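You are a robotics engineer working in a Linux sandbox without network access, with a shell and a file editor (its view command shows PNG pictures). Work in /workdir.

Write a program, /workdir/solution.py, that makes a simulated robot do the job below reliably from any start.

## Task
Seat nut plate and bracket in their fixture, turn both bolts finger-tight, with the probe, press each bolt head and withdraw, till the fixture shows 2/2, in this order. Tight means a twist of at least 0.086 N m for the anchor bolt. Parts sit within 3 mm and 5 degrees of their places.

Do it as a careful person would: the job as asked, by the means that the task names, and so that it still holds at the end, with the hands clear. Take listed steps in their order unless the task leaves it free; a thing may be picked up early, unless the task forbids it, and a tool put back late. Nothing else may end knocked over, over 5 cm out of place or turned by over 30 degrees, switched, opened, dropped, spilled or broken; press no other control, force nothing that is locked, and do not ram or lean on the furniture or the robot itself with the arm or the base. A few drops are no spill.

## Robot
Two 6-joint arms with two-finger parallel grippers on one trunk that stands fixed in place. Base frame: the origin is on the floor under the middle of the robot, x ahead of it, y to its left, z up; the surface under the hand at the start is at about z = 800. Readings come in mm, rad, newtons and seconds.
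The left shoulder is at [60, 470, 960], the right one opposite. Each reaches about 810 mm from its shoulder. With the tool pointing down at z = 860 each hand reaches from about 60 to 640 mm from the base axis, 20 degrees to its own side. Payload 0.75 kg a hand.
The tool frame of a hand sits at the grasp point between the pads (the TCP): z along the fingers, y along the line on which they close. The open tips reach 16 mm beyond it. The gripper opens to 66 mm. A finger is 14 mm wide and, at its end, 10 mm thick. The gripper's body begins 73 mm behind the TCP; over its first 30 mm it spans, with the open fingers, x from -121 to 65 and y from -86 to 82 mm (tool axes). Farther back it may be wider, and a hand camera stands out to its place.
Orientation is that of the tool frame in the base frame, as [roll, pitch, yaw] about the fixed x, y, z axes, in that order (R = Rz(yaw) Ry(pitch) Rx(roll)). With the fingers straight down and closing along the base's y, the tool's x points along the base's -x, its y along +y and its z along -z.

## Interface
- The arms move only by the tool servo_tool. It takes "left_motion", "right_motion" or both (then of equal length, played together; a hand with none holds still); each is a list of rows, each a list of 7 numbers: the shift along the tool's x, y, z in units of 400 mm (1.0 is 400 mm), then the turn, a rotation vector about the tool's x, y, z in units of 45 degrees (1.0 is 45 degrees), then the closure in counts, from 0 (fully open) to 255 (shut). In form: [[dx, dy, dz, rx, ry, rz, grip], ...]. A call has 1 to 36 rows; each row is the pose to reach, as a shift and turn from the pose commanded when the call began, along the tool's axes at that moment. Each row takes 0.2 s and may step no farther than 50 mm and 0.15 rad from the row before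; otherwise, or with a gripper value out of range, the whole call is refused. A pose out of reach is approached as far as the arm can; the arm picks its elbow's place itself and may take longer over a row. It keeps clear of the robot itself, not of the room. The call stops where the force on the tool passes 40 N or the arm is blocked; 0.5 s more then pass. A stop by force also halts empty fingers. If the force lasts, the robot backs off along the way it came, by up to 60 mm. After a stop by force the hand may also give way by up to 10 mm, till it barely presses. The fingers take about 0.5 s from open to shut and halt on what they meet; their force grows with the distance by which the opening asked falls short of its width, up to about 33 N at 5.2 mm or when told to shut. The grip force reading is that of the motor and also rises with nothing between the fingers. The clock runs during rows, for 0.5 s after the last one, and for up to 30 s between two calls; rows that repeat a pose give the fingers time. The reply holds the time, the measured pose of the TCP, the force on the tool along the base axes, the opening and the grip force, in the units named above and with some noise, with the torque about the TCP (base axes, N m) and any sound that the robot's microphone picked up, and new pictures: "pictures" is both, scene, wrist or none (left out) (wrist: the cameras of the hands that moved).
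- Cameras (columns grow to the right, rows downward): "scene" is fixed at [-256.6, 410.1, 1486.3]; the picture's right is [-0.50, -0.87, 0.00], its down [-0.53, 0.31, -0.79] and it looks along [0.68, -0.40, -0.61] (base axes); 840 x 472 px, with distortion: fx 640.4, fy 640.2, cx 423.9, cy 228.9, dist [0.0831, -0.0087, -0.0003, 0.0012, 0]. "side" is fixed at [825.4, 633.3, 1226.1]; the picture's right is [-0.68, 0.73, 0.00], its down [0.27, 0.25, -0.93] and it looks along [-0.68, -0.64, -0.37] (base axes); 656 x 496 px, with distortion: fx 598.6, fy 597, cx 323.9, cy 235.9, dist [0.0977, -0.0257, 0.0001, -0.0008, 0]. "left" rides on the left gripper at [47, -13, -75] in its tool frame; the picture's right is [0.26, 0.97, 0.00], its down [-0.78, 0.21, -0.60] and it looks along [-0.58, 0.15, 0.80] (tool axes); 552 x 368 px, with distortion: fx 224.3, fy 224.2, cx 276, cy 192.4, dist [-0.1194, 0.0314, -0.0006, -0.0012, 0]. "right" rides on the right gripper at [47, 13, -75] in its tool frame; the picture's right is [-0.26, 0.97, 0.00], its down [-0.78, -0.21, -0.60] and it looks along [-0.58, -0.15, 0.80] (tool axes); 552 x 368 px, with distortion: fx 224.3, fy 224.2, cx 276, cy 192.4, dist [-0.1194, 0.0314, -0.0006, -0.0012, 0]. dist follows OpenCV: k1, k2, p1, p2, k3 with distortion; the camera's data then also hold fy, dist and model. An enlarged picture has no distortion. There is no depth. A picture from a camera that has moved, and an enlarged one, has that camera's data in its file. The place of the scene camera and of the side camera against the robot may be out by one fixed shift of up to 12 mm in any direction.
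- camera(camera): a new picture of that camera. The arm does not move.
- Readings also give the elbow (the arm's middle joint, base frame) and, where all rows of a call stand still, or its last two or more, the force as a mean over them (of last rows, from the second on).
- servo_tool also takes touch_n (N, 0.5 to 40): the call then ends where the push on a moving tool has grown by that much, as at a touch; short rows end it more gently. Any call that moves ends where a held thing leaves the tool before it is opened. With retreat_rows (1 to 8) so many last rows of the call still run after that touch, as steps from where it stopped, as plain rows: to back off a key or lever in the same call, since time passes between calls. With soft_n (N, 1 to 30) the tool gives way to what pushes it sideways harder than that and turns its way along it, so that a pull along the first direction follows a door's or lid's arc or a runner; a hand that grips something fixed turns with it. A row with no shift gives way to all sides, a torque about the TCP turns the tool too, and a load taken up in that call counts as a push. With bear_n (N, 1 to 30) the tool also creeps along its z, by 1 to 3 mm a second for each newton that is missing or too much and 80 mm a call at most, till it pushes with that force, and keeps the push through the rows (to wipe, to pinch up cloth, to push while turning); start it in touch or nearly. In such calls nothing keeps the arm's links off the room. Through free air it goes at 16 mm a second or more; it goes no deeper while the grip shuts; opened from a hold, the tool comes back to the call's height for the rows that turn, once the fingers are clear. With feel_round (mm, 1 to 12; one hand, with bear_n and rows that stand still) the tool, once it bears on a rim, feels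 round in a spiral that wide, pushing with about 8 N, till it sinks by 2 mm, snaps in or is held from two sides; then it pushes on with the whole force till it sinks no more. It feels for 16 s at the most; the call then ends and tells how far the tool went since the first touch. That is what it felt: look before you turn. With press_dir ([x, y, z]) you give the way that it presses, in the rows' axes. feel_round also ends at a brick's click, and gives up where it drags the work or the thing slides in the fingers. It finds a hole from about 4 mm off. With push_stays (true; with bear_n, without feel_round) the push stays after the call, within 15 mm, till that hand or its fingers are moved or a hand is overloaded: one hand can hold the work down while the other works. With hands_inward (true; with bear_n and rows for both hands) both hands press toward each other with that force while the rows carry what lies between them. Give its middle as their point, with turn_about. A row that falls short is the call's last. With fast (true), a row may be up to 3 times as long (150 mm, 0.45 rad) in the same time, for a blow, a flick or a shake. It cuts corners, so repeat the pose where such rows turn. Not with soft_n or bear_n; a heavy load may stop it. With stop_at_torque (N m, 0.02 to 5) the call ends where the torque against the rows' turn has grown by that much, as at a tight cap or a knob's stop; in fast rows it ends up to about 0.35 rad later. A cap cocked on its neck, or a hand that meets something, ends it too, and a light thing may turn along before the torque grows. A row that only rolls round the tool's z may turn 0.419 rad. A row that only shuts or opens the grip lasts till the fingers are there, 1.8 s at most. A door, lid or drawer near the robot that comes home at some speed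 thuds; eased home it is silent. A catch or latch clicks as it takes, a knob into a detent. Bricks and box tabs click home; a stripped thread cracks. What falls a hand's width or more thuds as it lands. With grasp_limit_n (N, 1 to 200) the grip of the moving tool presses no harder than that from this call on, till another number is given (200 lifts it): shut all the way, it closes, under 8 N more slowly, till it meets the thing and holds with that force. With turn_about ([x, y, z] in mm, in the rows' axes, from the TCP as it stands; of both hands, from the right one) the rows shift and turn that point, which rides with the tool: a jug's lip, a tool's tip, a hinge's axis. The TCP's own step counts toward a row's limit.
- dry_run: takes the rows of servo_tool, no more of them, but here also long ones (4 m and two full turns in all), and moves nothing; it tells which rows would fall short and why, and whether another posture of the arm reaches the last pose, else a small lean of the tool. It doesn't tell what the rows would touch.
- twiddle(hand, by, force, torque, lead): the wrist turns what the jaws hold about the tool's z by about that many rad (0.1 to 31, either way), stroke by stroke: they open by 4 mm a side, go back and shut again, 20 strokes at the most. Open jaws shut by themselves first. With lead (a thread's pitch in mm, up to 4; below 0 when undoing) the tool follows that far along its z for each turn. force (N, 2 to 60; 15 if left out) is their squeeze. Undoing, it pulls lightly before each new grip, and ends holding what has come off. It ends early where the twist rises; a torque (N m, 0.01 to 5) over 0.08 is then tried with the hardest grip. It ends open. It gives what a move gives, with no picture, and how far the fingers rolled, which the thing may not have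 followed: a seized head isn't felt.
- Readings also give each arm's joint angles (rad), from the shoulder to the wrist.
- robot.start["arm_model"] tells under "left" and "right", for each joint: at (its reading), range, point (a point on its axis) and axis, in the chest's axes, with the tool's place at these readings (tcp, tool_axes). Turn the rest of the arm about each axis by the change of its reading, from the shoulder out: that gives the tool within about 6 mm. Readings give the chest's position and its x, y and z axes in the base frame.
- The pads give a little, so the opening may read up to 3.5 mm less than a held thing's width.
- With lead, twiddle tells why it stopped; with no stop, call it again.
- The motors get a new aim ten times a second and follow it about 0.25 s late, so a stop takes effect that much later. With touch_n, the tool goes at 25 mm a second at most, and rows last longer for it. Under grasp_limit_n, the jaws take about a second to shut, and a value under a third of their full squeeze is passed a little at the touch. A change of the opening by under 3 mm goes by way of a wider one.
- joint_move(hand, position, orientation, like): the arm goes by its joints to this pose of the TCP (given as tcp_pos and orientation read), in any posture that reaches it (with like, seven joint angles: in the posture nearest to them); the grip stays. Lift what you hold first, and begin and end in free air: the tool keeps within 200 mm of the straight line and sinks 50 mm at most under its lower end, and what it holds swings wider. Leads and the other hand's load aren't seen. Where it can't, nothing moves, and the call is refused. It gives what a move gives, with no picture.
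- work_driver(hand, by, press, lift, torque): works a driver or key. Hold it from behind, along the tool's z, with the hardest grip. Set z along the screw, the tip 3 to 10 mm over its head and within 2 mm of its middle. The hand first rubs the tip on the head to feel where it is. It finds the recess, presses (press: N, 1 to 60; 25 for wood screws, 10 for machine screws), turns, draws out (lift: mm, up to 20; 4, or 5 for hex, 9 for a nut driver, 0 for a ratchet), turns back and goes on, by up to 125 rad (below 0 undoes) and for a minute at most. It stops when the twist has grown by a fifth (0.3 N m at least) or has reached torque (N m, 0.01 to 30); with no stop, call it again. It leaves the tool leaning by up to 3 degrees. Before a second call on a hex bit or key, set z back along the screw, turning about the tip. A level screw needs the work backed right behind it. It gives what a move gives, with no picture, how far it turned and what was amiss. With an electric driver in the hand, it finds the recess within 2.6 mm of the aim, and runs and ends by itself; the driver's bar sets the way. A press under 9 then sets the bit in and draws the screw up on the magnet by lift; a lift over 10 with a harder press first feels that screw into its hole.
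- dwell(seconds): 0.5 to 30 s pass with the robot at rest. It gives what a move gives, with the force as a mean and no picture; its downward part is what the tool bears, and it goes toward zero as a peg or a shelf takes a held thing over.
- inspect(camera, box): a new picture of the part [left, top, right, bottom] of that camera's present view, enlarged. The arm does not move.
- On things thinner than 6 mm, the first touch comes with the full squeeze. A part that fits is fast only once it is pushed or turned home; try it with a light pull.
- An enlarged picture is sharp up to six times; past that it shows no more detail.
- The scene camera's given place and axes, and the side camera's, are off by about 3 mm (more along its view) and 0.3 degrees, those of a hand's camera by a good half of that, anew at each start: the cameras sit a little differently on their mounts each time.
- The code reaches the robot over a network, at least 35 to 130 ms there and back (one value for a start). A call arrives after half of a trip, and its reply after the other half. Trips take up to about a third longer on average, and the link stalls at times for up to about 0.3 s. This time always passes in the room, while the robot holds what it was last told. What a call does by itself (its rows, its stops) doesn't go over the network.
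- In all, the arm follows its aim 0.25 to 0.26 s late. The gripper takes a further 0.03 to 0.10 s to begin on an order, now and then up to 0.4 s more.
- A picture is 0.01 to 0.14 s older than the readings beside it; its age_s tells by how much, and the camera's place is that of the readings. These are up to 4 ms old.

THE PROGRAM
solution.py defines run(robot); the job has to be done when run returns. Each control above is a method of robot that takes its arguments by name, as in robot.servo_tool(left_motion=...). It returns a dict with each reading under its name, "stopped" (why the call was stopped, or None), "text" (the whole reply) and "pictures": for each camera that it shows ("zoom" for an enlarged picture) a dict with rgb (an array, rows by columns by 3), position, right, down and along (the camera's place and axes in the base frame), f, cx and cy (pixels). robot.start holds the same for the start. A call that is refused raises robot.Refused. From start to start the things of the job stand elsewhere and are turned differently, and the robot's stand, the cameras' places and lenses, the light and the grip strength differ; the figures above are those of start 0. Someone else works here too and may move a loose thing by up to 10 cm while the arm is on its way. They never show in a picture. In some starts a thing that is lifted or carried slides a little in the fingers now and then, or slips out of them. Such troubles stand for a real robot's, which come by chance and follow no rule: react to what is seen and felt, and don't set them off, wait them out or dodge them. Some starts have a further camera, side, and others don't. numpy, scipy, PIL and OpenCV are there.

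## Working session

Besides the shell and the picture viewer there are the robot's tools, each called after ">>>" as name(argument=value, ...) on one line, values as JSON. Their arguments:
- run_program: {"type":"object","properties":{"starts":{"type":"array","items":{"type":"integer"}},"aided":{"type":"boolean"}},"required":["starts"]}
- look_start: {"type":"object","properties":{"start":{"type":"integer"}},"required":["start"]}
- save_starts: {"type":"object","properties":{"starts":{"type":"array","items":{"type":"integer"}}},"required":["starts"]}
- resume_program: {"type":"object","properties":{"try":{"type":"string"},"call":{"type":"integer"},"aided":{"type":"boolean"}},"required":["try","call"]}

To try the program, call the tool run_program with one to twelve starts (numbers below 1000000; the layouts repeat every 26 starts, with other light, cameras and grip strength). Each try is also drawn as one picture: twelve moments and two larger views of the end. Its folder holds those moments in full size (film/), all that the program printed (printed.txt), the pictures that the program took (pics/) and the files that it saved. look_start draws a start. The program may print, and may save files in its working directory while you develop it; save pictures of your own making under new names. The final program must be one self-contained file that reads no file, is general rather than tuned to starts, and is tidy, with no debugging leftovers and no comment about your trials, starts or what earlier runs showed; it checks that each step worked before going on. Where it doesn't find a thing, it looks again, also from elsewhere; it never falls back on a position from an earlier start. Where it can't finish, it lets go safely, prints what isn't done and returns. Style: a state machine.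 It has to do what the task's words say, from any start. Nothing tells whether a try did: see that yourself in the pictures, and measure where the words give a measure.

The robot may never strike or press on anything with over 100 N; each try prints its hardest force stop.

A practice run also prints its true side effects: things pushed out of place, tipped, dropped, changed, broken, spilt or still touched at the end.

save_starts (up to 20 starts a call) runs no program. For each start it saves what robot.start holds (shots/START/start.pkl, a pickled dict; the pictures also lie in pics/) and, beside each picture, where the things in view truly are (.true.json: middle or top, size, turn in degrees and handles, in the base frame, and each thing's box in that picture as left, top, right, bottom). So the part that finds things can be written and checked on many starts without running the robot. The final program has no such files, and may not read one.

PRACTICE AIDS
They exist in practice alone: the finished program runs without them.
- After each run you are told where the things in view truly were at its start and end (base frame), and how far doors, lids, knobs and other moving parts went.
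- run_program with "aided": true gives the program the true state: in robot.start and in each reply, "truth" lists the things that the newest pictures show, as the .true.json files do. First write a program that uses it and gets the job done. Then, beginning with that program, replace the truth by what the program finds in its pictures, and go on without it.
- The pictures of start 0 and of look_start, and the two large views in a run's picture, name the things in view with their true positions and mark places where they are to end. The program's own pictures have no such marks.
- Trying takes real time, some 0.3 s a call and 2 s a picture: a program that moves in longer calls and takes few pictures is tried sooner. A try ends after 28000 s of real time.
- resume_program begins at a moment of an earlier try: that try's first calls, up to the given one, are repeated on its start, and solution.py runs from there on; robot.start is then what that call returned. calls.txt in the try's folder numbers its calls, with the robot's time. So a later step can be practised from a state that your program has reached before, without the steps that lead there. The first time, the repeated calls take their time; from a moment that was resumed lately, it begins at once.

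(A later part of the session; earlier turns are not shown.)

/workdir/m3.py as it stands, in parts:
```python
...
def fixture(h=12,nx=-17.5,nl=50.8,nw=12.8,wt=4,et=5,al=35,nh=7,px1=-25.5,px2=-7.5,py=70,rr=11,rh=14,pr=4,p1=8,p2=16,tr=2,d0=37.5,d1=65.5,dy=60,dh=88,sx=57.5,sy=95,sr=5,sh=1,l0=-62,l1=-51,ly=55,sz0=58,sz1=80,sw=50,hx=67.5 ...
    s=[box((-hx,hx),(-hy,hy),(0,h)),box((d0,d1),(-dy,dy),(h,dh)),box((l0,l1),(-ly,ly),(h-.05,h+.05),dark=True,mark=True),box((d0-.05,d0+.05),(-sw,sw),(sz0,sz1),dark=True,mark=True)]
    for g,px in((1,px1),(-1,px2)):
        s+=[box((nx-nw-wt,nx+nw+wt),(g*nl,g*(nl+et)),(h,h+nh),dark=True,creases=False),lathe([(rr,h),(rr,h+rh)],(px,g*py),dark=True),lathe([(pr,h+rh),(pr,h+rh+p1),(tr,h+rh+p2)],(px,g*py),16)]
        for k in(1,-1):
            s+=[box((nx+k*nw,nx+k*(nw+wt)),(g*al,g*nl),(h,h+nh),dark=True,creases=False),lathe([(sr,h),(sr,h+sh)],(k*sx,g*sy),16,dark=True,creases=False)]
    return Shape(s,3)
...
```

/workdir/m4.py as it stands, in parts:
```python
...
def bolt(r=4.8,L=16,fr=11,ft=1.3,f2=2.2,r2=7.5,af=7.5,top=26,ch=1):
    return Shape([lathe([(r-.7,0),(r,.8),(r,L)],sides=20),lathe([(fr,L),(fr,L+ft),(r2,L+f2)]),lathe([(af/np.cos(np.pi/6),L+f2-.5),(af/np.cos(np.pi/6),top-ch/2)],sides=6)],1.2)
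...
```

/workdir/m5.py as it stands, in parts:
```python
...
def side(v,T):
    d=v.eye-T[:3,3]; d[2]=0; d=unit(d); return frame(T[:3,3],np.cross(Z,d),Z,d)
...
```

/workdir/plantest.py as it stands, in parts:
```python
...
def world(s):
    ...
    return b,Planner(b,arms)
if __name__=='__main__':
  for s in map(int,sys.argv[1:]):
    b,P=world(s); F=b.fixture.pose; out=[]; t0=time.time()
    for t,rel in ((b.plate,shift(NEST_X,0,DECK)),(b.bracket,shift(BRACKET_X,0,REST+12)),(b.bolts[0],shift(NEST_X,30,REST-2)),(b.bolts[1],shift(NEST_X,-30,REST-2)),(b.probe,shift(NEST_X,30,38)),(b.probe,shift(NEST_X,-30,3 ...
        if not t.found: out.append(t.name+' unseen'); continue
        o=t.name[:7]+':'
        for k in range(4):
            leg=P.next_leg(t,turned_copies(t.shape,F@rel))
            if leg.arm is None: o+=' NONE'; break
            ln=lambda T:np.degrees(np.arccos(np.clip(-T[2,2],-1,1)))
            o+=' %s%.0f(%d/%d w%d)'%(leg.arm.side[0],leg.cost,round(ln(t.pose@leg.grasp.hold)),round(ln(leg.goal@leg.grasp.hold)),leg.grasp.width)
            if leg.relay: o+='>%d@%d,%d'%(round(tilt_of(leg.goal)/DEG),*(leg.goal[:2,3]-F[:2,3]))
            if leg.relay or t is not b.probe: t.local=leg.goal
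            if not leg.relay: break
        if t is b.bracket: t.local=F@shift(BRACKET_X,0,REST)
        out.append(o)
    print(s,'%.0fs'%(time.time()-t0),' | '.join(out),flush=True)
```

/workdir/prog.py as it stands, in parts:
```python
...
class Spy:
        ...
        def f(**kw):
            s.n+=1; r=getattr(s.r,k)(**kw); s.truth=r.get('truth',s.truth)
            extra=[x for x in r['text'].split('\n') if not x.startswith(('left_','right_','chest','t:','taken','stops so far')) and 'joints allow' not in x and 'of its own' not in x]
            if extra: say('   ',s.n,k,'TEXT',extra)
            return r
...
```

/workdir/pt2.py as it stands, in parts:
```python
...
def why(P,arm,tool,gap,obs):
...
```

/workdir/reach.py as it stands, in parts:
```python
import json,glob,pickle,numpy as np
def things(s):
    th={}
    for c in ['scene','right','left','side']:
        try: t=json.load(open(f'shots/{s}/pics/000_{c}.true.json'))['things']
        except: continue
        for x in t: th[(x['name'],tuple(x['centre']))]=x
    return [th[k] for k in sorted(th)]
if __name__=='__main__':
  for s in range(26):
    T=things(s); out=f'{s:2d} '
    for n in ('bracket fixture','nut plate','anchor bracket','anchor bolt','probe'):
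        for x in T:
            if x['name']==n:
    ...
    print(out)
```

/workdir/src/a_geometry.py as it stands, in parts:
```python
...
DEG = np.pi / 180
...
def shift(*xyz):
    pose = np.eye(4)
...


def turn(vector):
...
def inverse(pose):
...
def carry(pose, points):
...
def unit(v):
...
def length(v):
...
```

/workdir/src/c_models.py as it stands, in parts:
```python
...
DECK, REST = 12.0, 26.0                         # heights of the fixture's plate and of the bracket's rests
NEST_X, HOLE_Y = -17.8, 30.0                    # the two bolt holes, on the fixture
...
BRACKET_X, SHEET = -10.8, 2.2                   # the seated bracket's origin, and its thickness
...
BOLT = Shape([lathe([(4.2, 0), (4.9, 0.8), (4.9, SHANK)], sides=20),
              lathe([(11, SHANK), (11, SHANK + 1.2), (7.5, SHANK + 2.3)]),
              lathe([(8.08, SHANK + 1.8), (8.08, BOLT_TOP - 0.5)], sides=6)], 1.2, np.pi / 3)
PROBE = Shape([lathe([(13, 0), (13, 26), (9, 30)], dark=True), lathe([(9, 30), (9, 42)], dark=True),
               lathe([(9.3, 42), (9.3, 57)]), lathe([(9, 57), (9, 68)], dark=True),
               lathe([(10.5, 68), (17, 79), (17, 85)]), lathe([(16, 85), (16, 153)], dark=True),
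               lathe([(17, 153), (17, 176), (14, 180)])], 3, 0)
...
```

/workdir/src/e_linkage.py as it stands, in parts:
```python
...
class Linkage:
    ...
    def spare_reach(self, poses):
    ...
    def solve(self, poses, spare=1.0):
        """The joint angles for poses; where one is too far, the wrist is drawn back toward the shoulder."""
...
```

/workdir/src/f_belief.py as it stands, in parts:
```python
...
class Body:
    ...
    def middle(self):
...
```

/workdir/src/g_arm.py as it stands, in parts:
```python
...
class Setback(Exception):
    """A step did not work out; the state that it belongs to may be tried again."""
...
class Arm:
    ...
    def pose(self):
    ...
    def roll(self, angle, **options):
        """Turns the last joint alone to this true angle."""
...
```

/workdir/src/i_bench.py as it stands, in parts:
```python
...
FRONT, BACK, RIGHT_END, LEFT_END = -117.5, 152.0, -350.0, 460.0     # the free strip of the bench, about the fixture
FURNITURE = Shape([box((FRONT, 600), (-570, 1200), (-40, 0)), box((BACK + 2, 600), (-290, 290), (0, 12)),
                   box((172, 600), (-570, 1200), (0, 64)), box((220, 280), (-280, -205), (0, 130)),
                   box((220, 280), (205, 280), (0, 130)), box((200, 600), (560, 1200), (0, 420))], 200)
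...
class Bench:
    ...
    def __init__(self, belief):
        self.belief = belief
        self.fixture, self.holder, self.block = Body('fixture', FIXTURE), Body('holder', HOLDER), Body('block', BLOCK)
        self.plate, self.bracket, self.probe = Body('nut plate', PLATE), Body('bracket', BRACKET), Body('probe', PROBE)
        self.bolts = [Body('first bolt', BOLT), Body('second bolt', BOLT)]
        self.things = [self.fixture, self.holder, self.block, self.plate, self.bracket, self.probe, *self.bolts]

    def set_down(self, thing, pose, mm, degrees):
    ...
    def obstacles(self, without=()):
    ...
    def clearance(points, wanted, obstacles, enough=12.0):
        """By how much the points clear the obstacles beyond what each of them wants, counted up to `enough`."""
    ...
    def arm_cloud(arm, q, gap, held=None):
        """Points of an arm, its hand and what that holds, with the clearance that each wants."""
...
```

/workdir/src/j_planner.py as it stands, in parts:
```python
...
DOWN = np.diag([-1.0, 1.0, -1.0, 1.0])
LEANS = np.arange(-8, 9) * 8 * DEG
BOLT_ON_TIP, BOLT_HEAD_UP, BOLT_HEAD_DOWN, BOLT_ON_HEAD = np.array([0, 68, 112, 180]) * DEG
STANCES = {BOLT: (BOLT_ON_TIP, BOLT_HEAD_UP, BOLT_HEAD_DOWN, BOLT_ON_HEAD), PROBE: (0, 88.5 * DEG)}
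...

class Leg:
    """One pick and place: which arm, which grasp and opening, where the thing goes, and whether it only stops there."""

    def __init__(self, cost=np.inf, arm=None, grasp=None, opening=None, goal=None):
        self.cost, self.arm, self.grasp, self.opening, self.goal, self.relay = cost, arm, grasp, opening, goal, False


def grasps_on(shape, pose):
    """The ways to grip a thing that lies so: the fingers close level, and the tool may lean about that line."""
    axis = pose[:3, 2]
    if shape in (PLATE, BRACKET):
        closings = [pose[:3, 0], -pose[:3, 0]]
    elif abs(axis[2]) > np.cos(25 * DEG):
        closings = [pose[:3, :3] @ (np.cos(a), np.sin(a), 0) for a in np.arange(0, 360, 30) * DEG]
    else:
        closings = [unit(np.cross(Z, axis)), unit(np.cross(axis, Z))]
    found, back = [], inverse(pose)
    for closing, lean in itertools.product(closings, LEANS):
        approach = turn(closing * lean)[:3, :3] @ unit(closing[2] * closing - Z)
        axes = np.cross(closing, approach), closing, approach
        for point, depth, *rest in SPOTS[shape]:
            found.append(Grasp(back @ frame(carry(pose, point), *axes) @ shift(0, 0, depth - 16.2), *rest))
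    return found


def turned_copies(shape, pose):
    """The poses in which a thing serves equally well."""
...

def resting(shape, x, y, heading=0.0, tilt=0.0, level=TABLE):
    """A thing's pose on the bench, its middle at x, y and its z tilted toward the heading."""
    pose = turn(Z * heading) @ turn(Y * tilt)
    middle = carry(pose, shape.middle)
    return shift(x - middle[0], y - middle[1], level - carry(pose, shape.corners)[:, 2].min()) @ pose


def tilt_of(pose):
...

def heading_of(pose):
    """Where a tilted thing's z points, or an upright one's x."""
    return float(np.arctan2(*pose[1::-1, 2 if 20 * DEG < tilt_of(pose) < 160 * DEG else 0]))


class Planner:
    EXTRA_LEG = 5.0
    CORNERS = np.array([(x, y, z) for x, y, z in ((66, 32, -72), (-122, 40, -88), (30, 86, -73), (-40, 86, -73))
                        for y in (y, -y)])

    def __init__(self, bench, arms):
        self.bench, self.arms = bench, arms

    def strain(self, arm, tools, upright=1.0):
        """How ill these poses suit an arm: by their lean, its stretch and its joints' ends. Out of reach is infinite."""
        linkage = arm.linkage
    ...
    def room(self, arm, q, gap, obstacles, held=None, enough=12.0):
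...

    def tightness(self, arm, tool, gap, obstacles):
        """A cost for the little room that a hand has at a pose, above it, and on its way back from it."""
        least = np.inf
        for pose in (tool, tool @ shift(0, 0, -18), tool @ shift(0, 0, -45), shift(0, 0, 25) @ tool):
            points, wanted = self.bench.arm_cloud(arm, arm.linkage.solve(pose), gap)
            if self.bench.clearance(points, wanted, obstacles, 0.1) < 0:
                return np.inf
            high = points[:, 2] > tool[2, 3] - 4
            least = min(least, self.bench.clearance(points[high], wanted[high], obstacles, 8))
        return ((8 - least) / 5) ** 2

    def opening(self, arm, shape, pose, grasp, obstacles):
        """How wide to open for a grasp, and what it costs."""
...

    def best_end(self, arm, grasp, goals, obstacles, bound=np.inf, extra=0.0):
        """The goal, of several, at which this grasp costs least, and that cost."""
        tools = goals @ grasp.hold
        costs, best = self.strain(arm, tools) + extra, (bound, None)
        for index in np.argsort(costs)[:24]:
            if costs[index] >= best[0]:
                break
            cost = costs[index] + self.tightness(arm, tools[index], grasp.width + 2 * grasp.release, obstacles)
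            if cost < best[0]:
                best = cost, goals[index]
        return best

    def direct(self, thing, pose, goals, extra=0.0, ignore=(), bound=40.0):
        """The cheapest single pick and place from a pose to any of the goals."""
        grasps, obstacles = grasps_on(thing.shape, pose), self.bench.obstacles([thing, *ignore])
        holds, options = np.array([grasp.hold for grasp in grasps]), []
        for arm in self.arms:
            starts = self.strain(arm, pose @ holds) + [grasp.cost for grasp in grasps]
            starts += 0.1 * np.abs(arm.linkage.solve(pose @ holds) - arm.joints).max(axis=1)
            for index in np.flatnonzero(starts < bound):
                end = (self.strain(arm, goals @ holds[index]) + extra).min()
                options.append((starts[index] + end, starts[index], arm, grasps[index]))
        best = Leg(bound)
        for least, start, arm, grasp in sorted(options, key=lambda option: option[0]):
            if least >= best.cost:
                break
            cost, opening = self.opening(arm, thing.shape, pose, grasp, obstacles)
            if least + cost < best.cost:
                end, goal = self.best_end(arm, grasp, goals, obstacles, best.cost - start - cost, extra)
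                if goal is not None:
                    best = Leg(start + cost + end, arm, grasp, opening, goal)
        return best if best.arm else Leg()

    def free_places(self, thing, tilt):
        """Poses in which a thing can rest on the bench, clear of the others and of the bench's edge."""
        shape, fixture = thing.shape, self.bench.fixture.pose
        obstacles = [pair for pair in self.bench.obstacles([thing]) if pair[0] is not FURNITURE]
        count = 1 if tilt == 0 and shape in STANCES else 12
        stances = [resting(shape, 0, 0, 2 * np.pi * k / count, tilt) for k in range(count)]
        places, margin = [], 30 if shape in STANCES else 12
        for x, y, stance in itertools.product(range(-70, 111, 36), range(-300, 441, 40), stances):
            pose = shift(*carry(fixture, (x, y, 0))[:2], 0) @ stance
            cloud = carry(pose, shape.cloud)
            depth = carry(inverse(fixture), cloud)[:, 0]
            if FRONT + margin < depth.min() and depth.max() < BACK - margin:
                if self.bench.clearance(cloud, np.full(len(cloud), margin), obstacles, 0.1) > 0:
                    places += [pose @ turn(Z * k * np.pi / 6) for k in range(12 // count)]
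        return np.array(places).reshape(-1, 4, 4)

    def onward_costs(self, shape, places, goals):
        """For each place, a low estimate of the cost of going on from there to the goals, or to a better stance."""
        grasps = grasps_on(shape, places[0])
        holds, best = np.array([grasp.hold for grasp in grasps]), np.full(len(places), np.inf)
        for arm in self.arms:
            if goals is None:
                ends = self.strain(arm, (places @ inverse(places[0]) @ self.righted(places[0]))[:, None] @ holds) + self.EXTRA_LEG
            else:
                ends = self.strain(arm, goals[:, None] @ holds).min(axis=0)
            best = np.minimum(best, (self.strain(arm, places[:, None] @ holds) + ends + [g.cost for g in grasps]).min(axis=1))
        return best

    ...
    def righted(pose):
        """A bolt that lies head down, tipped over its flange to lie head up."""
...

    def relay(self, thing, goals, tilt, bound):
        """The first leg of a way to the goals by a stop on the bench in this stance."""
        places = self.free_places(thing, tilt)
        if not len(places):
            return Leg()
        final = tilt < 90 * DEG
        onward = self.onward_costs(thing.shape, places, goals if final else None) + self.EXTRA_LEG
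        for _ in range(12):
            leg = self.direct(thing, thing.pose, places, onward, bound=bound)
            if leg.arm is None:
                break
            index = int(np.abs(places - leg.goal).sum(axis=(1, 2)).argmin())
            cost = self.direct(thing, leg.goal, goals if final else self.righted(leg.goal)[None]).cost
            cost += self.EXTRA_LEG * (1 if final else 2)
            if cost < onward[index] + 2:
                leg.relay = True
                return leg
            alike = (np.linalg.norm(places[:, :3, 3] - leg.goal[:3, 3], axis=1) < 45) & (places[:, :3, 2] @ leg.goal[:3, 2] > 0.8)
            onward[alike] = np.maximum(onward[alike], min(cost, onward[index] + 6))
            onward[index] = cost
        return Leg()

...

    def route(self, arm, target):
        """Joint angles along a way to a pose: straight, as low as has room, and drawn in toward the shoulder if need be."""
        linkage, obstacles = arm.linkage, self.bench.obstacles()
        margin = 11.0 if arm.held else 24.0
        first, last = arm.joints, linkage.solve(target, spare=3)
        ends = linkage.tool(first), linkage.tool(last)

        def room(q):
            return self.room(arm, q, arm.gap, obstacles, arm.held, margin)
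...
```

```bash
cd /workdir; cat > pt3.py <<'E'
from pt2 import *
b,P=world(0); F=b.fixture.pose; t=b.bolts[0]; obs=b.obstacles([t]); print(t.pose, carry(t.pose,BOLT.corners)[:,2].min())
arm=P.arms[0]
for g in grasps_on(t.shape,t.pose):
    T=t.pose@g.hold; a=P.strain(arm,T)
    if a<np.inf and g.width==22:
        pts,_=b.arm_cloud(arm,arm.linkage.solve(T),g.width+3.5)
        print('%.1f c%.1f lean %.0f phi %.0f'%(a,g.cost,np.degrees(np.arccos(-T[2,2])),np.degrees(np.arccos(-g.hold[2,2]))),'self %.1f'%b.clearance(pts,np.zeros(len(pts)),[(BOLT,t.pose)]),why(P,arm,T,g.width+8,obs).split(';')[0],P.opening(arm,t.shape,t.pose,g,obs))
t0=time.time(); pl=P.free_places(t,BOLT_HEAD_UP); print(len(pl),time.time()-t0)
goals=turned_copies(BOLT,F@shift(NEST_X,30,REST-2))
on=P.onward_costs(BOLT,pl,goals); print(np.sort(on)[[0,10,100,500]],time.time()-t0)
leg=P.direct(t,t.pose,pl,on); print(leg.cost,time.time()-t0)
for i in np.argsort(on)[:60:10]: print(pl[i][:3,3]-F[:3,3],on[i],P.direct(t,pl[i],goals).cost,time.time()-t0)
E
python pt3.py 2>&1 | cut -c1-200
```

```text
[[  0.3   0.7  -0.7 267.9]
 [  0.2  -0.8  -0.6  33.8]
 [ -0.9   0.   -0.4 817. ]
 [  0.    0.    0.    1. ]] 800.0
4.5 c3.0 lean 48 phi 160 self 1.8 -10.5 fix [ 66.  32. -72.]  (inf, None)
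4.5 c4.0 lean 48 phi 160 self 1.8 -9.7 fix [ 66.  32. -72.]  (inf, None)
3.2 c3.0 lean 40 phi 152 self 1.8 -4.9 fix [ 66.  32. -72.]  (inf, None)
3.2 c4.0 lean 40 phi 152 self 1.8 -4.3 fix [ 66.  32. -72.]  (inf, None)
2.1 c3.0 lean 32 phi 144 self 1.8 -2.1 fix [ 66.  32. -72.]  (inf, None)
2.1 c4.0 lean 32 phi 144 self 1.8 -1.7 fix [ 66.  32. -72.]  (inf, None)
1.3 c3.0 lean 24 phi 136 self 1.8 1.9 furn [ 7. 15. 16.]  (0.0, 38)
1.2 c4.0 lean 24 phi 136 self 1.8 3.3 furn [ 7. 15. 16.]  (0.0, 38)
0.6 c3.0 lean 16 phi 128 self 1.8 2.7 furn [ 8. 15. 16.]  (0.0, 38)
0.6 c4.0 lean 16 phi 128 self 1.8 4.1 furn [ 7. 15. 16.]  (0.0, 38)
0.2 c3.0 lean 8 phi 120 self 1.8 3.6 furn [ 8. 15. 16.]  (0.0, 38)
0.2 c4.0 lean 8 phi 120 self 1.9 5.1 furn [ 7. 15. 16.]  (0.0, 38)
0.1 c3.0 lean 0 phi 112 self 1.8 4.6 furn [-7. 15. 16.]  (0.0, 38)
0.1 c4.0 lean 0 phi 112 self 1.9 6.1 furn [-8. 15. 16.]  (0.0, 38)
0.2 c3.0 lean 8 phi 104 self 1.8 3.6 furn [-8. 15. 16.]  (0.0, 38)
0.2 c4.0 lean 8 phi 104 self 1.9 5.1 furn [-8. 15. 16.]  (0.0, 38)
0.5 c3.0 lean 16 phi 96 self 1.8 2.7 furn [-8. 15. 16.]  (np.float64(0.019974391989250977), 38)
0.5 c4.0 lean 16 phi 96 self 1.9 4.1 furn [-7. 15. 16.]  (np.float64(0.0037108614127279935), 38)
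1.0 c3.0 lean 24 phi 88 self 1.8 0.1 beam [-122.  -40.  -88.]  (np.float64(2.474698190166659), 38)
1.0 c4.0 lean 24 phi 88 self 1.9 1.5 beam [-122.  -40.  -88.]  (np.float64(1.6875405429619934), 38)
1.7 c3.0 lean 32 phi 80 self 1.8 -21.4 beam [-122.  -40.  -88.]  (inf, None)
1.7 c4.0 lean 32 phi 80 self 1.9 -20.2 beam [-122.  -40.  -88.]  (inf, None)
2.7 c3.0 lean 40 phi 72 self 1.8 -43.4 beam [-122.  -40.  -88.]  (inf, None)
2.7 c4.0 lean 40 phi 72 self 1.9 -42.2 beam [-122.  -40.  -88.]  (inf, None)
4.8 c3.0 lean 48 phi 64 self 1.8 -34.4 beam [ 66.  16. -72.]  (inf, None)
4.8 c4.0 lean 48 phi 64 self 1.9 -33.4 beam [ 66.  16. -72.]  (inf, None)
3.5 c3.0 lean 40 phi 72 self 1.8 -19.6 beam [ 66.  -0. -72.]  (inf, None)
3.5 c4.0 lean 40 phi 72 self 1.9 -18.5 beam [ 66.   0. -72.]  (inf, None)
2.4 c3.0 lean 32 phi 80 self 1.8 -5.7 beam [ 27.  41. -42.]  (inf, None)
2.4 c4.0 lean 32 phi 80 self 1.9 -4.4 beam [ 27.  41. -42.]  (inf, None)
1.6 c3.0 lean 24 phi 88 self 1.8 1.2 beam [ 27.  40. -42.]  (np.float64(1.8543340293977462), 38)
1.6 c4.0 lean 24 phi 88 self 1.9 2.6 beam [ 27.  33. -42.]  (np.float64(1.1830384336957651), 38)
1.0 c3.0 lean 16 phi 96 self 1.8 2.7 furn [ 8. 15. 16.]  (np.float64(0.019974391989250977), 38)
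1.0 c4.0 lean 16 phi 96 self 1.9 4.1 furn [ 7. 15. 16.]  (np.float64(0.0037108614127273013), 38)
0.6 c3.0 lean 8 phi 104 self 1.8 3.6 furn [ 8. 15. 16.]  (0.0, 38)
0.6 c4.0 lean 8 phi 104 self 1.9 5.1 furn [ 8. 15. 16.]  (0.0, 38)
0.4 c3.0 lean 0 phi 112 self 1.8 4.6 furn [-8. 15. 16.]  (0.0, 38)
0.4 c4.0 lean 0 phi 112 self 1.9 6.1 furn [-8. 15. 16.]  (0.0, 38)
0.4 c3.0 lean 8 phi 120 self 1.8 3.6 furn [-8. 15. 16.]  (np.float64(0.17959397477043354), 38)
0.4 c4.0 lean 8 phi 120 self 1.9 5.1 furn [-7. 15. 16.]  (np.float64(0.2072943338154882), 38)
0.6 c3.0 lean 16 phi 128 self 1.8 -4.9 fix [-122.  -40. -103.]  (inf, None)
0.6 c4.0 lean 16 phi 128 self 1.8 -4.9 fix [-122.  -40. -103.]  (inf, None)
1.1 c3.0 lean 24 phi 136 self 1.8 -13.7 fix [-122.  -40. -119.]  (inf, None)
1.1 c4.0 lean 24 phi 136 self 1.8 -12.4 fix [-122.  -40. -103.]  (inf, None)
1.8 c3.0 lean 32 phi 144 self 1.8 -18.5 fix [-122.  -40. -119.]  (inf, None)
1.8 c4.0 lean 32 phi 144 self 1.8 -19.0 fix [-122.  -24. -134.]  (inf, None)
2.8 c3.0 lean 40 phi 152 self 1.8 -20.3 fix [-122.   -8. -150.]  (inf, None)
2.8 c4.0 lean 40 phi 152 self 1.8 -20.2 fix [-122.   -8. -150.]  (inf, None)
376 0.5434696674346924
Traceback (most recent call last):
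  File "/workdir/pt3.py", line 11, in <module>
    on=P.onward_costs(BOLT,pl,goals); print(np.sort(on)[[0,10,100,500]],time.time()-t0)
                                            ~~~~~~~~~~~^^^^^^^^^^^^^^^^
IndexError: index 500 is out of bounds for axis 0 with size 376
```

```bash
cd /workdir; sed -i 's/\[\[0,10,100,500\]\]/[[0,10,100,300]]/; s/if a<np.inf and g.width==22:/if 0:/' pt3.py; python pt3.py 2>&1 | cut -c1-200
```

```text
[[  0.3   0.7  -0.7 267.9]
 [  0.2  -0.8  -0.6  33.8]
 [ -0.9   0.   -0.4 817. ]
 [  0.    0.    0.    1. ]] 800.0
376 0.6738636493682861
[3.6 3.7 3.8 4.5] 0.8112897872924805
8.66350638354301 1.046680212020874
[ 115.9 -110.2    4.2] 3.573664390294177 inf 1.1769206523895264
[ 26.2 300.    4.2] 3.6751032762031217 9.964358842573562 1.3784167766571045
[-81.8 380.    4.2] 3.677720615901549 4.452952594858939 1.4502360820770264
[-81.8 260.    4.2] 3.680820810325449 4.445245067310775 1.5219388008117676
[-80.2 305.9   4.2] 3.6853510220319436 5.4228365169379025 1.5894081592559814
[ -8.2 334.1   4.2] 3.6943038403096606 6.852773072683456 1.7314674854278564
```

```bash
cd /workdir; cp -r src /tmp/src_v1; python - <<'E'
p='src/j_planner.py'; s=open(p).read()
a=s.index("class Leg:"); b=s.index("def grasps_on")
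s=s[:a]+'''class Leg:
    """One pick and place: the thing, the arm, its grasp and opening, the goal, and whether that is a stop on the bench."""

    def __init__(self, cost=np.inf, thing=None, arm=None, grasp=None, opening=None, goal=None):
        self.cost, self.thing, self.arm, self.grasp, self.opening, self.goal = cost, thing, arm, grasp, opening, goal
        self.interim = False


'''+s[b:]
s=s.replace('''def resting(shape''','''def unspun(shape, pose, like):
    """A round thing's pose, turned about its own z to come nearest to another pose."""
    axes = pose[:3, :3].T @ like[:3, :3]
    return pose @ turn(Z * np.arctan2(axes[1, 0] - axes[0, 1], axes[0, 0] + axes[1, 1])) if shape in STANCES else pose


def resting(shape''')
s=s.replace("    EXTRA_LEG = 5.0\n","    \"\"\"Weighs grasps, places and ways by a cost: about 1 for a slight drawback, infinite for what can't be done.\"\"\"\n    EXTRA_LEG = 5.0\n")
s=s.replace("best = Leg(start + cost + end, arm,","best = Leg(start + cost + end, thing, arm,")
s=s.replace('''    def tightness(self, arm, tool, gap, obstacles):''','''    def tightness(self, arm, tool, gap, obstacles, grace=0.0):''')
s=s.replace('''            if self.bench.clearance(points, wanted, obstacles, 0.1) < 0:
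                return np.inf
            high''','''            if self.bench.clearance(points, wanted, obstacles, 0.1) < -grace:
                return np.inf
            high''')
s=s.replace("def best_end(self, arm, grasp, goals, obstacles, bound=np.inf, extra=0.0):","def best_end(self, arm, grasp, goals, obstacles, extra, bound=np.inf, grace=0.0):")
s=s.replace("grasp.width + 2 * grasp.release, obstacles)\n            if cost < best[0]","grasp.width + 2 * grasp.release, obstacles, grace)\n            if cost < best[0]")
s=s.replace("self.best_end(arm, grasp, goals, obstacles, best.cost - start - cost, extra)","self.best_end(arm, grasp, goals, obstacles, extra, best.cost - start - cost)")
a=s.index("    def free_places("); b=s.index("    def onward_costs")
s=s[:a]+'''    def free_places(self, thing, tilt):
        """Poses in which a thing can rest on the bench, clear of the others and of its edge, and how cramped each is."""
        shape, fixture = thing.shape, self.bench.fixture.pose
        obstacles = [pair for pair in self.bench.obstacles([thing]) if pair[0] is not FURNITURE]
        count = 1 if tilt == 0 and shape in STANCES else 12
        stances = [resting(shape, 0, 0, 2 * np.pi * k / count, tilt) for k in range(count)]
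        margin, edge = (20, 45) if shape in STANCES else (12, 15)
        places, costs = [], []
        for x, y in itertools.product(range(-70, 111, 36), range(-300, 441, 40)):
            spot = carry(fixture, (x, y, 0))
            above = spot + np.outer((40, 100), Z)
            cramped = ((110 - self.bench.clearance(above, np.array([-50.0, 0.0]), obstacles, 110)) / 35) ** 2 + (max(x, 0) / 110) ** 2
            for stance in stances:
                pose = shift(*spot[:2], 0) @ stance
                cloud = carry(pose, shape.cloud)
                depth = carry(inverse(fixture), cloud)[:, 0]
                if FRONT + edge < depth.min() and depth.max() < BACK - margin:
                    if self.bench.clearance(cloud, np.full(len(cloud), margin), obstacles, 0.1) > 0:
                        places += [pose @ turn(Z * k * np.pi / 6) for k in range(12 // count)]
                        costs += [cramped] * (12 // count)
        return np.array(places).reshape(-1, 4, 4), np.array(costs)

'''+s[b:]
a=s.index("    def relay("); b=s.index("    def route(")
s=s[:a]+'''    def relay(self, thing, goals, extra, tilt, bound):
        """The first leg of a way to the goals by a stop on the bench in this stance."""
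        (places, cramped), best, final = self.free_places(thing, tilt), Leg(bound), tilt < 90 * DEG
        if not len(places):
            return Leg()
        onward = self.onward_costs(thing.shape, places, goals if final else None) + cramped + self.EXTRA_LEG
        for _ in range(25):
            leg = self.direct(thing, thing.pose, places, onward, bound=best.cost - 1.5)
            if leg.arm is None:
                break
            index = int(np.abs(places - leg.goal).sum(axis=(1, 2)).argmin())
            if final:
                cost = self.direct(thing, leg.goal, goals, extra).cost + self.EXTRA_LEG
            else:
                cost = self.direct(thing, leg.goal, self.righted(leg.goal)[None]).cost + 2 * self.EXTRA_LEG
            leg.cost, leg.interim = leg.cost - onward[index] + cramped[index] + cost, True
            best = min(best, leg, key=lambda leg: leg.cost)
            alike = (np.linalg.norm(places[:, :3, 3] - leg.goal[:3, 3], axis=1) < 45) & (places[:, :3, 2] @ leg.goal[:3, 2] > 0.8)
            onward[alike] += min(cost + cramped[index] - onward[index], 4)
            onward[index] = np.inf
        return best if best.arm else Leg()

    def out_of_the_way(self, thing, tilt=0.0):
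        """Free places for a thing, and what each costs by how near it lies to the work."""
        places, costs = self.free_places(thing, tilt)
        apart = 240 if thing.shape is PROBE else 60 + thing.shape.radius
        for other in [self.bench.fixture, *self.bench.loose]:
            if other is not thing and other.found:
                distances = np.linalg.norm(places[:, :2, 3] - other.middle[:2], axis=1)
                costs = costs + (np.maximum(apart - distances, 0) / 50) ** 2
        return places, costs

    def aside(self, thing):
        """The leg that takes a thing out of the way."""
        tilt = nearest_stance(thing.pose) if thing.shape is BOLT else 0.0
        places, costs = self.out_of_the_way(thing, tilt)
        leg = self.direct(thing, thing.pose, places, costs) if len(places) else Leg()
        leg.interim = True
        return leg

    def next_leg(self, thing, goals, extra):
        """The next pick and place toward the goals: straight there, by way of the bench, or clearing something away."""
        best = self.direct(thing, thing.pose, goals, extra)
        others = [other for other in self.bench.loose if other is not thing and other.found]
        others.sort(key=lambda other: length(other.middle - thing.middle) - other.shape.radius)
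        for other in others if best.cost > self.EXTRA_LEG + 3 else ():
            freed = self.direct(thing, thing.pose, goals, extra, [other], min(best.cost - self.EXTRA_LEG, 14))
            leg = self.aside(other) if freed.arm else Leg()
            if leg.arm:
                return leg
        for tilt in STANCES[BOLT][:3] if thing.shape is BOLT else (0,):
            if best.cost > self.EXTRA_LEG + 3 and tilt_of(thing.pose) - 90 * DEG < tilt <= max(tilt_of(thing.pose), BOLT_HEAD_UP):
                best = min(best, self.relay(thing, goals, extra, tilt, min(best.cost, 60)), key=lambda leg: leg.cost)
        for other in others[:2]:
            best = best if best.arm else self.aside(other)
        if best.arm is None:
            raise Setback(f'there is no way to grip the {thing.name}')
        return best

    def turning(self, bolt, ignore=()):
        """How to turn a standing bolt: the cost, the arm, the tool's pose about its tips, and the free ends of its roll."""
        obstacles, tips = self.bench.obstacles([bolt, *ignore]), carry(bolt.pose, (0, 0, HEAD_GRIP))
        rolls, best = np.linspace(-2.6, 2.6, 27), (np.inf, None, None, None)
        for arm, lean in itertools.product(self.arms, np.arange(0, 8, 1.5) * DEG):
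            attitude = turn(unit(np.cross(Z, arm.linkage.shoulder - tips)) * lean) @ DOWN
            tool = shift(tips) @ attitude @ shift(0, 0, -TIPS)
            spare = arm.linkage.spare_reach(tool)
            cost = (max(50 - spare, 0) / 15) ** 2 + (lean / (3 * DEG)) ** 2
            if spare < 8 or cost >= best[0]:
                continue
            q = arm.linkage.solve(shift(0, 0, -8) @ tool)
            free = [self.room(arm, np.r_[q[:5], roll], TURNING_GAP, obstacles, enough=1) >= 0 for roll in rolls]
            runs = [rolls[list(run)] for is_free, run in itertools.groupby(range(len(rolls)), free.__getitem__) if is_free]
            run = max(runs, key=len, default=[0])
            cost += 12 / max(run[-1] - run[0], 1e-3)
            if len(run) > 5 and cost < best[0]:
                best = cost, arm, attitude, (run[0], run[-1])
        return best

'''+s[b:]
s=s.replace('''def heading_of(pose):''','''def nearest_stance(pose):
    return min(STANCES[BOLT], key=lambda tilt: abs(tilt - tilt_of(pose)))


def heading_of(pose):''')
s=s.replace("shift(0, 0, depth - 16.2)","shift(0, 0, depth - TIPS)")
s=s.replace("LEANS = np","TIPS, HEAD_GRIP, TURNING_GAP = 16.2, 20.0, 23.0      # the fingers' ends on the tool; their height and gap at a bolt\nLEANS = np")
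open(p,'w').write(s)
p='src/i_bench.py'; s=open(p).read()
s=s.replace("""        self.things = [self.fixture, self.holder, self.block, self.plate, self.bracket, self.probe, *self.bolts]
""","""        self.loose = [self.probe, self.bracket, self.plate, *self.bolts]
        self.things = [self.fixture, self.holder, self.block, *self.loose]
""")
open(p,'w').write(s)
s=open('plantest.py').read()
a=s.index("if __name__")
s=s[:a]+'''if __name__=='__main__':
  for s in map(int,sys.argv[1:]):
    b,P=world(s); F=b.fixture.pose; out=[]; t0=time.time()
    for t,rel in ((b.plate,shift(NEST_X,0,DECK)),(b.bracket,shift(BRACKET_X,0,REST)),(b.bolts[0],shift(NEST_X,30,REST-2)),(b.bolts[1],shift(NEST_X,-30,REST-2)),(b.probe,shift(NEST_X,0,38))):
        if not t.found: out.append(t.name+' unseen'); continue
        o={'nut plate':'N','bracket':'B','probe':'P'}.get(t.name,'b')+':'
        goals,extra=turned_copies(t.shape,F@rel),0.0
        if t is b.bracket: H=np.arange(7,13.1,1.5); goals=np.array([shift(0,0,h)@F@rel for h in H]); extra=((H-7)/4)**2
        for k in range(5):
            try: leg=P.next_leg(t,goals,extra)
            except Setback: o+=' NONE'; break
            ln=lambda T:np.degrees(np.arccos(np.clip(-T[2,2],-1,1)))
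            o+=' %s%s%.0f(%d/%d w%d)'%('' if leg.thing is t else '['+leg.thing.name[:5]+']',leg.arm.side[0],leg.cost,round(ln(leg.thing.pose@leg.grasp.hold)),round(ln(leg.goal@leg.grasp.hold)),leg.grasp.width)
            if leg.interim: o+='>%d@%d,%d'%(round(tilt_of(leg.goal)/DEG),*(leg.goal[:2,3]-F[:2,3]))
            leg.thing.local=leg.goal
            if not leg.interim: break
        if t is b.bracket: o+='h%.0f g%.0f'%(t.local[2,3]-800-REST,carry(leg.grasp.hold,(0,0,12.2))[2] if leg.arm else 0); t.local=F@rel
        b.loose.remove(t)
        if t.shape is BOLT:
            c,a,att,r=P.turning(t); o+=' T%.0f'%c+('' if a is None else '%s %.0f %.1f'%(a.side[0],ln(att),r[1]-r[0]))
        out.append(o)
    print(s,'%.0fs'%(time.time()-t0),' | '.join(out),flush=True)
'''
open('plantest.py','w').write(s)
E
(timeout 550 python plantest.py 0 1 2 3 4 5 6 7 8 9 10 11 12 > /tmp/p1.txt 2>&1 &) ; timeout 550 python plantest.py 13 14 15 16 17 18 19 20 21 22 23 24 25 > /tmp/p2.txt 2>&1; sleep 5; cat /tmp/p1.txt /tmp/p2.txt
```

```text
0 34s N: l0(0/0 w23) | B: [probe]l2(0/0 w32)>0@-34,380 l8(0/0 w3)h10 g30 | b: l16(16/28 w22)>68@43,230 l6(40/28 w16) T3l 2 5.2 | b: l3(24/24 w16) T3l 2 5.2 | P: l2(0/0 w34)
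1 4s N: l2(8/8 w23) | B: l8(16/16 w3)h10 g32 | b: l0(8/8 w16) T3l 2 5.2 | b: r4(24/24 w16) T3r 2 5.2 | P: r3(16/16 w32)
2 6s N: l1(8/8 w23) | B: l7(16/16 w3)h10 g32 | b: r4(24/24 w16) T3l 2 5.2 | b: r1(8/8 w16) T3r 2 5.2 | P: r3(16/16 w32)
3 5s N: l3(0/0 w23) | B: l4(0/0 w3)h10 g30 | b: l1(8/8 w16) T3l 2 4.2 | b: r1(8/8 w16) T3l 2 5.2 | P: l2(8/8 w32)
4 5s N: l0(0/0 w23) | B: l4(0/0 w3)h10 g30 | b: l0(0/0 w16) T3l 2 5.2 | b: l1(8/8 w16) T3l 2 5.2 | P: l4(24/24 w32)
5 16s N: l6(16/16 w23) | B: [probe]l2(0/0 w34)>0@-34,420 l4(0/0 w3)h10 g30 | b: r2(16/16 w16) T3l 2 5.2 | b: r0(8/8 w16) T3l 2 5.2 | P: l2(8/8 w32)
6 4s N: l1(8/8 w23) | B: l7(8/8 w3)h10 g32 | b: l0(8/8 w16) T3l 2 5.2 | b: r2(16/16 w16) T9l 5 5.2 | P: r5(24/24 w32)
7 5s N: l2(8/8 w23) | B: l7(16/16 w3)h10 g32 | b: r1(8/8 w16) T3r 2 4.2 | b: r3(24/24 w16) T4r 2 3.0 | P: r2(8/8 w32)
8 10s N: l5(0/0 w23) | B: l4(0/0 w3)h10 g30 | b: r10(40/40 w22) T3l 2 5.2 | b: l2(8/8 w16) T3l 2 5.2 | P: l6(40/40 w32)
9 5s N: l1(0/0 w23) | B: l4(0/0 w3)h10 g30 | b: l3(16/16 w16) T3l 2 5.2 | b: l0(0/0 w16) T3l 2 5.2 | P: r5(24/24 w32)
10 5s N: l0(0/0 w23) | B: l4(0/0 w3)h10 g30 | b: l0(0/0 w16) T3l 2 5.2 | b: l0(8/8 w16) T3l 2 5.2 | P: l3(16/16 w32)
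11 6s N: r1(0/0 w23) | B: l5(8/8 w3)h10 g32 | b: r1(8/8 w16) T4l 2 3.6 | b: r0(0/0 w16) T3r 2 5.2 | P: l2(16/16 w32)
12 8s N: l1(8/8 w23) | B: l6(8/8 w3)h10 g32 | b: r0(8/8 w16) T3l 2 5.2 | b: r3(24/24 w16) T3r 2 5.2 | P: r2(8/8 w32)
13 31s N: l5(8/8 w23) | B: l10(24/24 w3)h12 g32 | b: l23(32/36 w22)>112@-23,294 l15(16/28 w22)>68@-28,270 l5(40/28 w16) T7l 5 5.2 | b: r2(16/16 w16) T4r 3 5.2 | P: r4(24/24 w32)
14 7s N: l0(0/0 w23) | B: l4(0/0 w3)h10 g30 | b: l0(0/0 w16) T3l 2 5.2 | b: [probe]l2(16/16 w32)>0@-34,340 l3(8/8 w16) T3l 2 5.2 | P: l2(0/0 w34)
15 10s N: l7(16/16 w23)>0@-70,180 r0(0/0 w23) | B: r5(0/0 w3)h10 g30 | b: r0(0/0 w16) T3r 2 5.2 | b: [probe]r2(0/0 w32)>0@38,-300 r1(0/0 w16) T3r 2 5.2 | P: r2(0/0 w34)
16 24s N: r3(8/8 w23) | B: l11(16/16 w3)>0@-70,220 r5(8/8 w3)h10 g32 | b: r0(0/0 w16) T10r 0 1.2 | b: r3(8/8 w16) Tinf | P: r2(0/0 w34)
17 380s N: l9(24/24 w23) | B: [first]l0(8/8 w16)>0@-34,420 [first]l0(0/0 w16)>0@-34,420 [first]l0(0/0 w16)>0@-34,420 [first]l0(0/0 w16)>0@-34,420 [first]l0(0/0 w16)>0@-34,420h-26 g24 | b: l3(24/24 w16) T7r 3 3.8 | b: r1(8/8 w16) T7r 2 1.8 | P: r2(16/16 w32)
18 5s N: l0(0/0 w23) | B: l4(0/0 w3)h10 g30 | b: l0(0/0 w16) T3l 2 5.2 | b: r0(8/8 w16) T4r 2 3.6 | P: r3(16/16 w32)
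19 21s N: r5(8/8 w23) | B: l12(0/0 w3)>0@2,220 r6(8/8 w3)h10 g32 | b: r0(0/0 w16) T4r 2 3.2 | b: r1(8/8 w16) T3r 2 5.2 | P: r2(0/0 w32)
20 35s N: r2(8/8 w23) | B: r11(24/24 w3)h12 g32 | b: r0(0/0 w16) T3r 2 4.0 | b: r0(0/0 w16) T5r 2 2.8 | P: r2(0/0 w32)
21 4s N: l0(0/0 w23) | B: l3(0/0 w3)h10 g30 | b: r4(24/24 w16) T3l 2 5.2 | b: l0(0/0 w16) T3l 2 5.2 | P: r5(24/24 w32)
22 7s N: l2(0/0 w23) | B: l4(0/0 w3)h10 g30 | b: l0(8/8 w16) T3l 2 5.2 | b: r3(24/24 w16) T5l 2 2.6 | P: l3(16/16 w32)
23 7s N: l0(0/0 w23) | B: l4(0/0 w3)h10 g30 | b: l0(0/0 w16) T3l 2 5.2 | b: [probe]r3(0/0 w32)>0@-34,-300 r2(16/16 w16) T3l 2 5.2 | P: r5(24/24 w32)
24 4s N: l1(8/8 w23) | B: l7(8/8 w3)h10 g32 | b: r4(24/24 w16) T3l 2 5.2 | b: r2(16/16 w16) T9l 5 5.2 | P: l3(16/16 w32)
```

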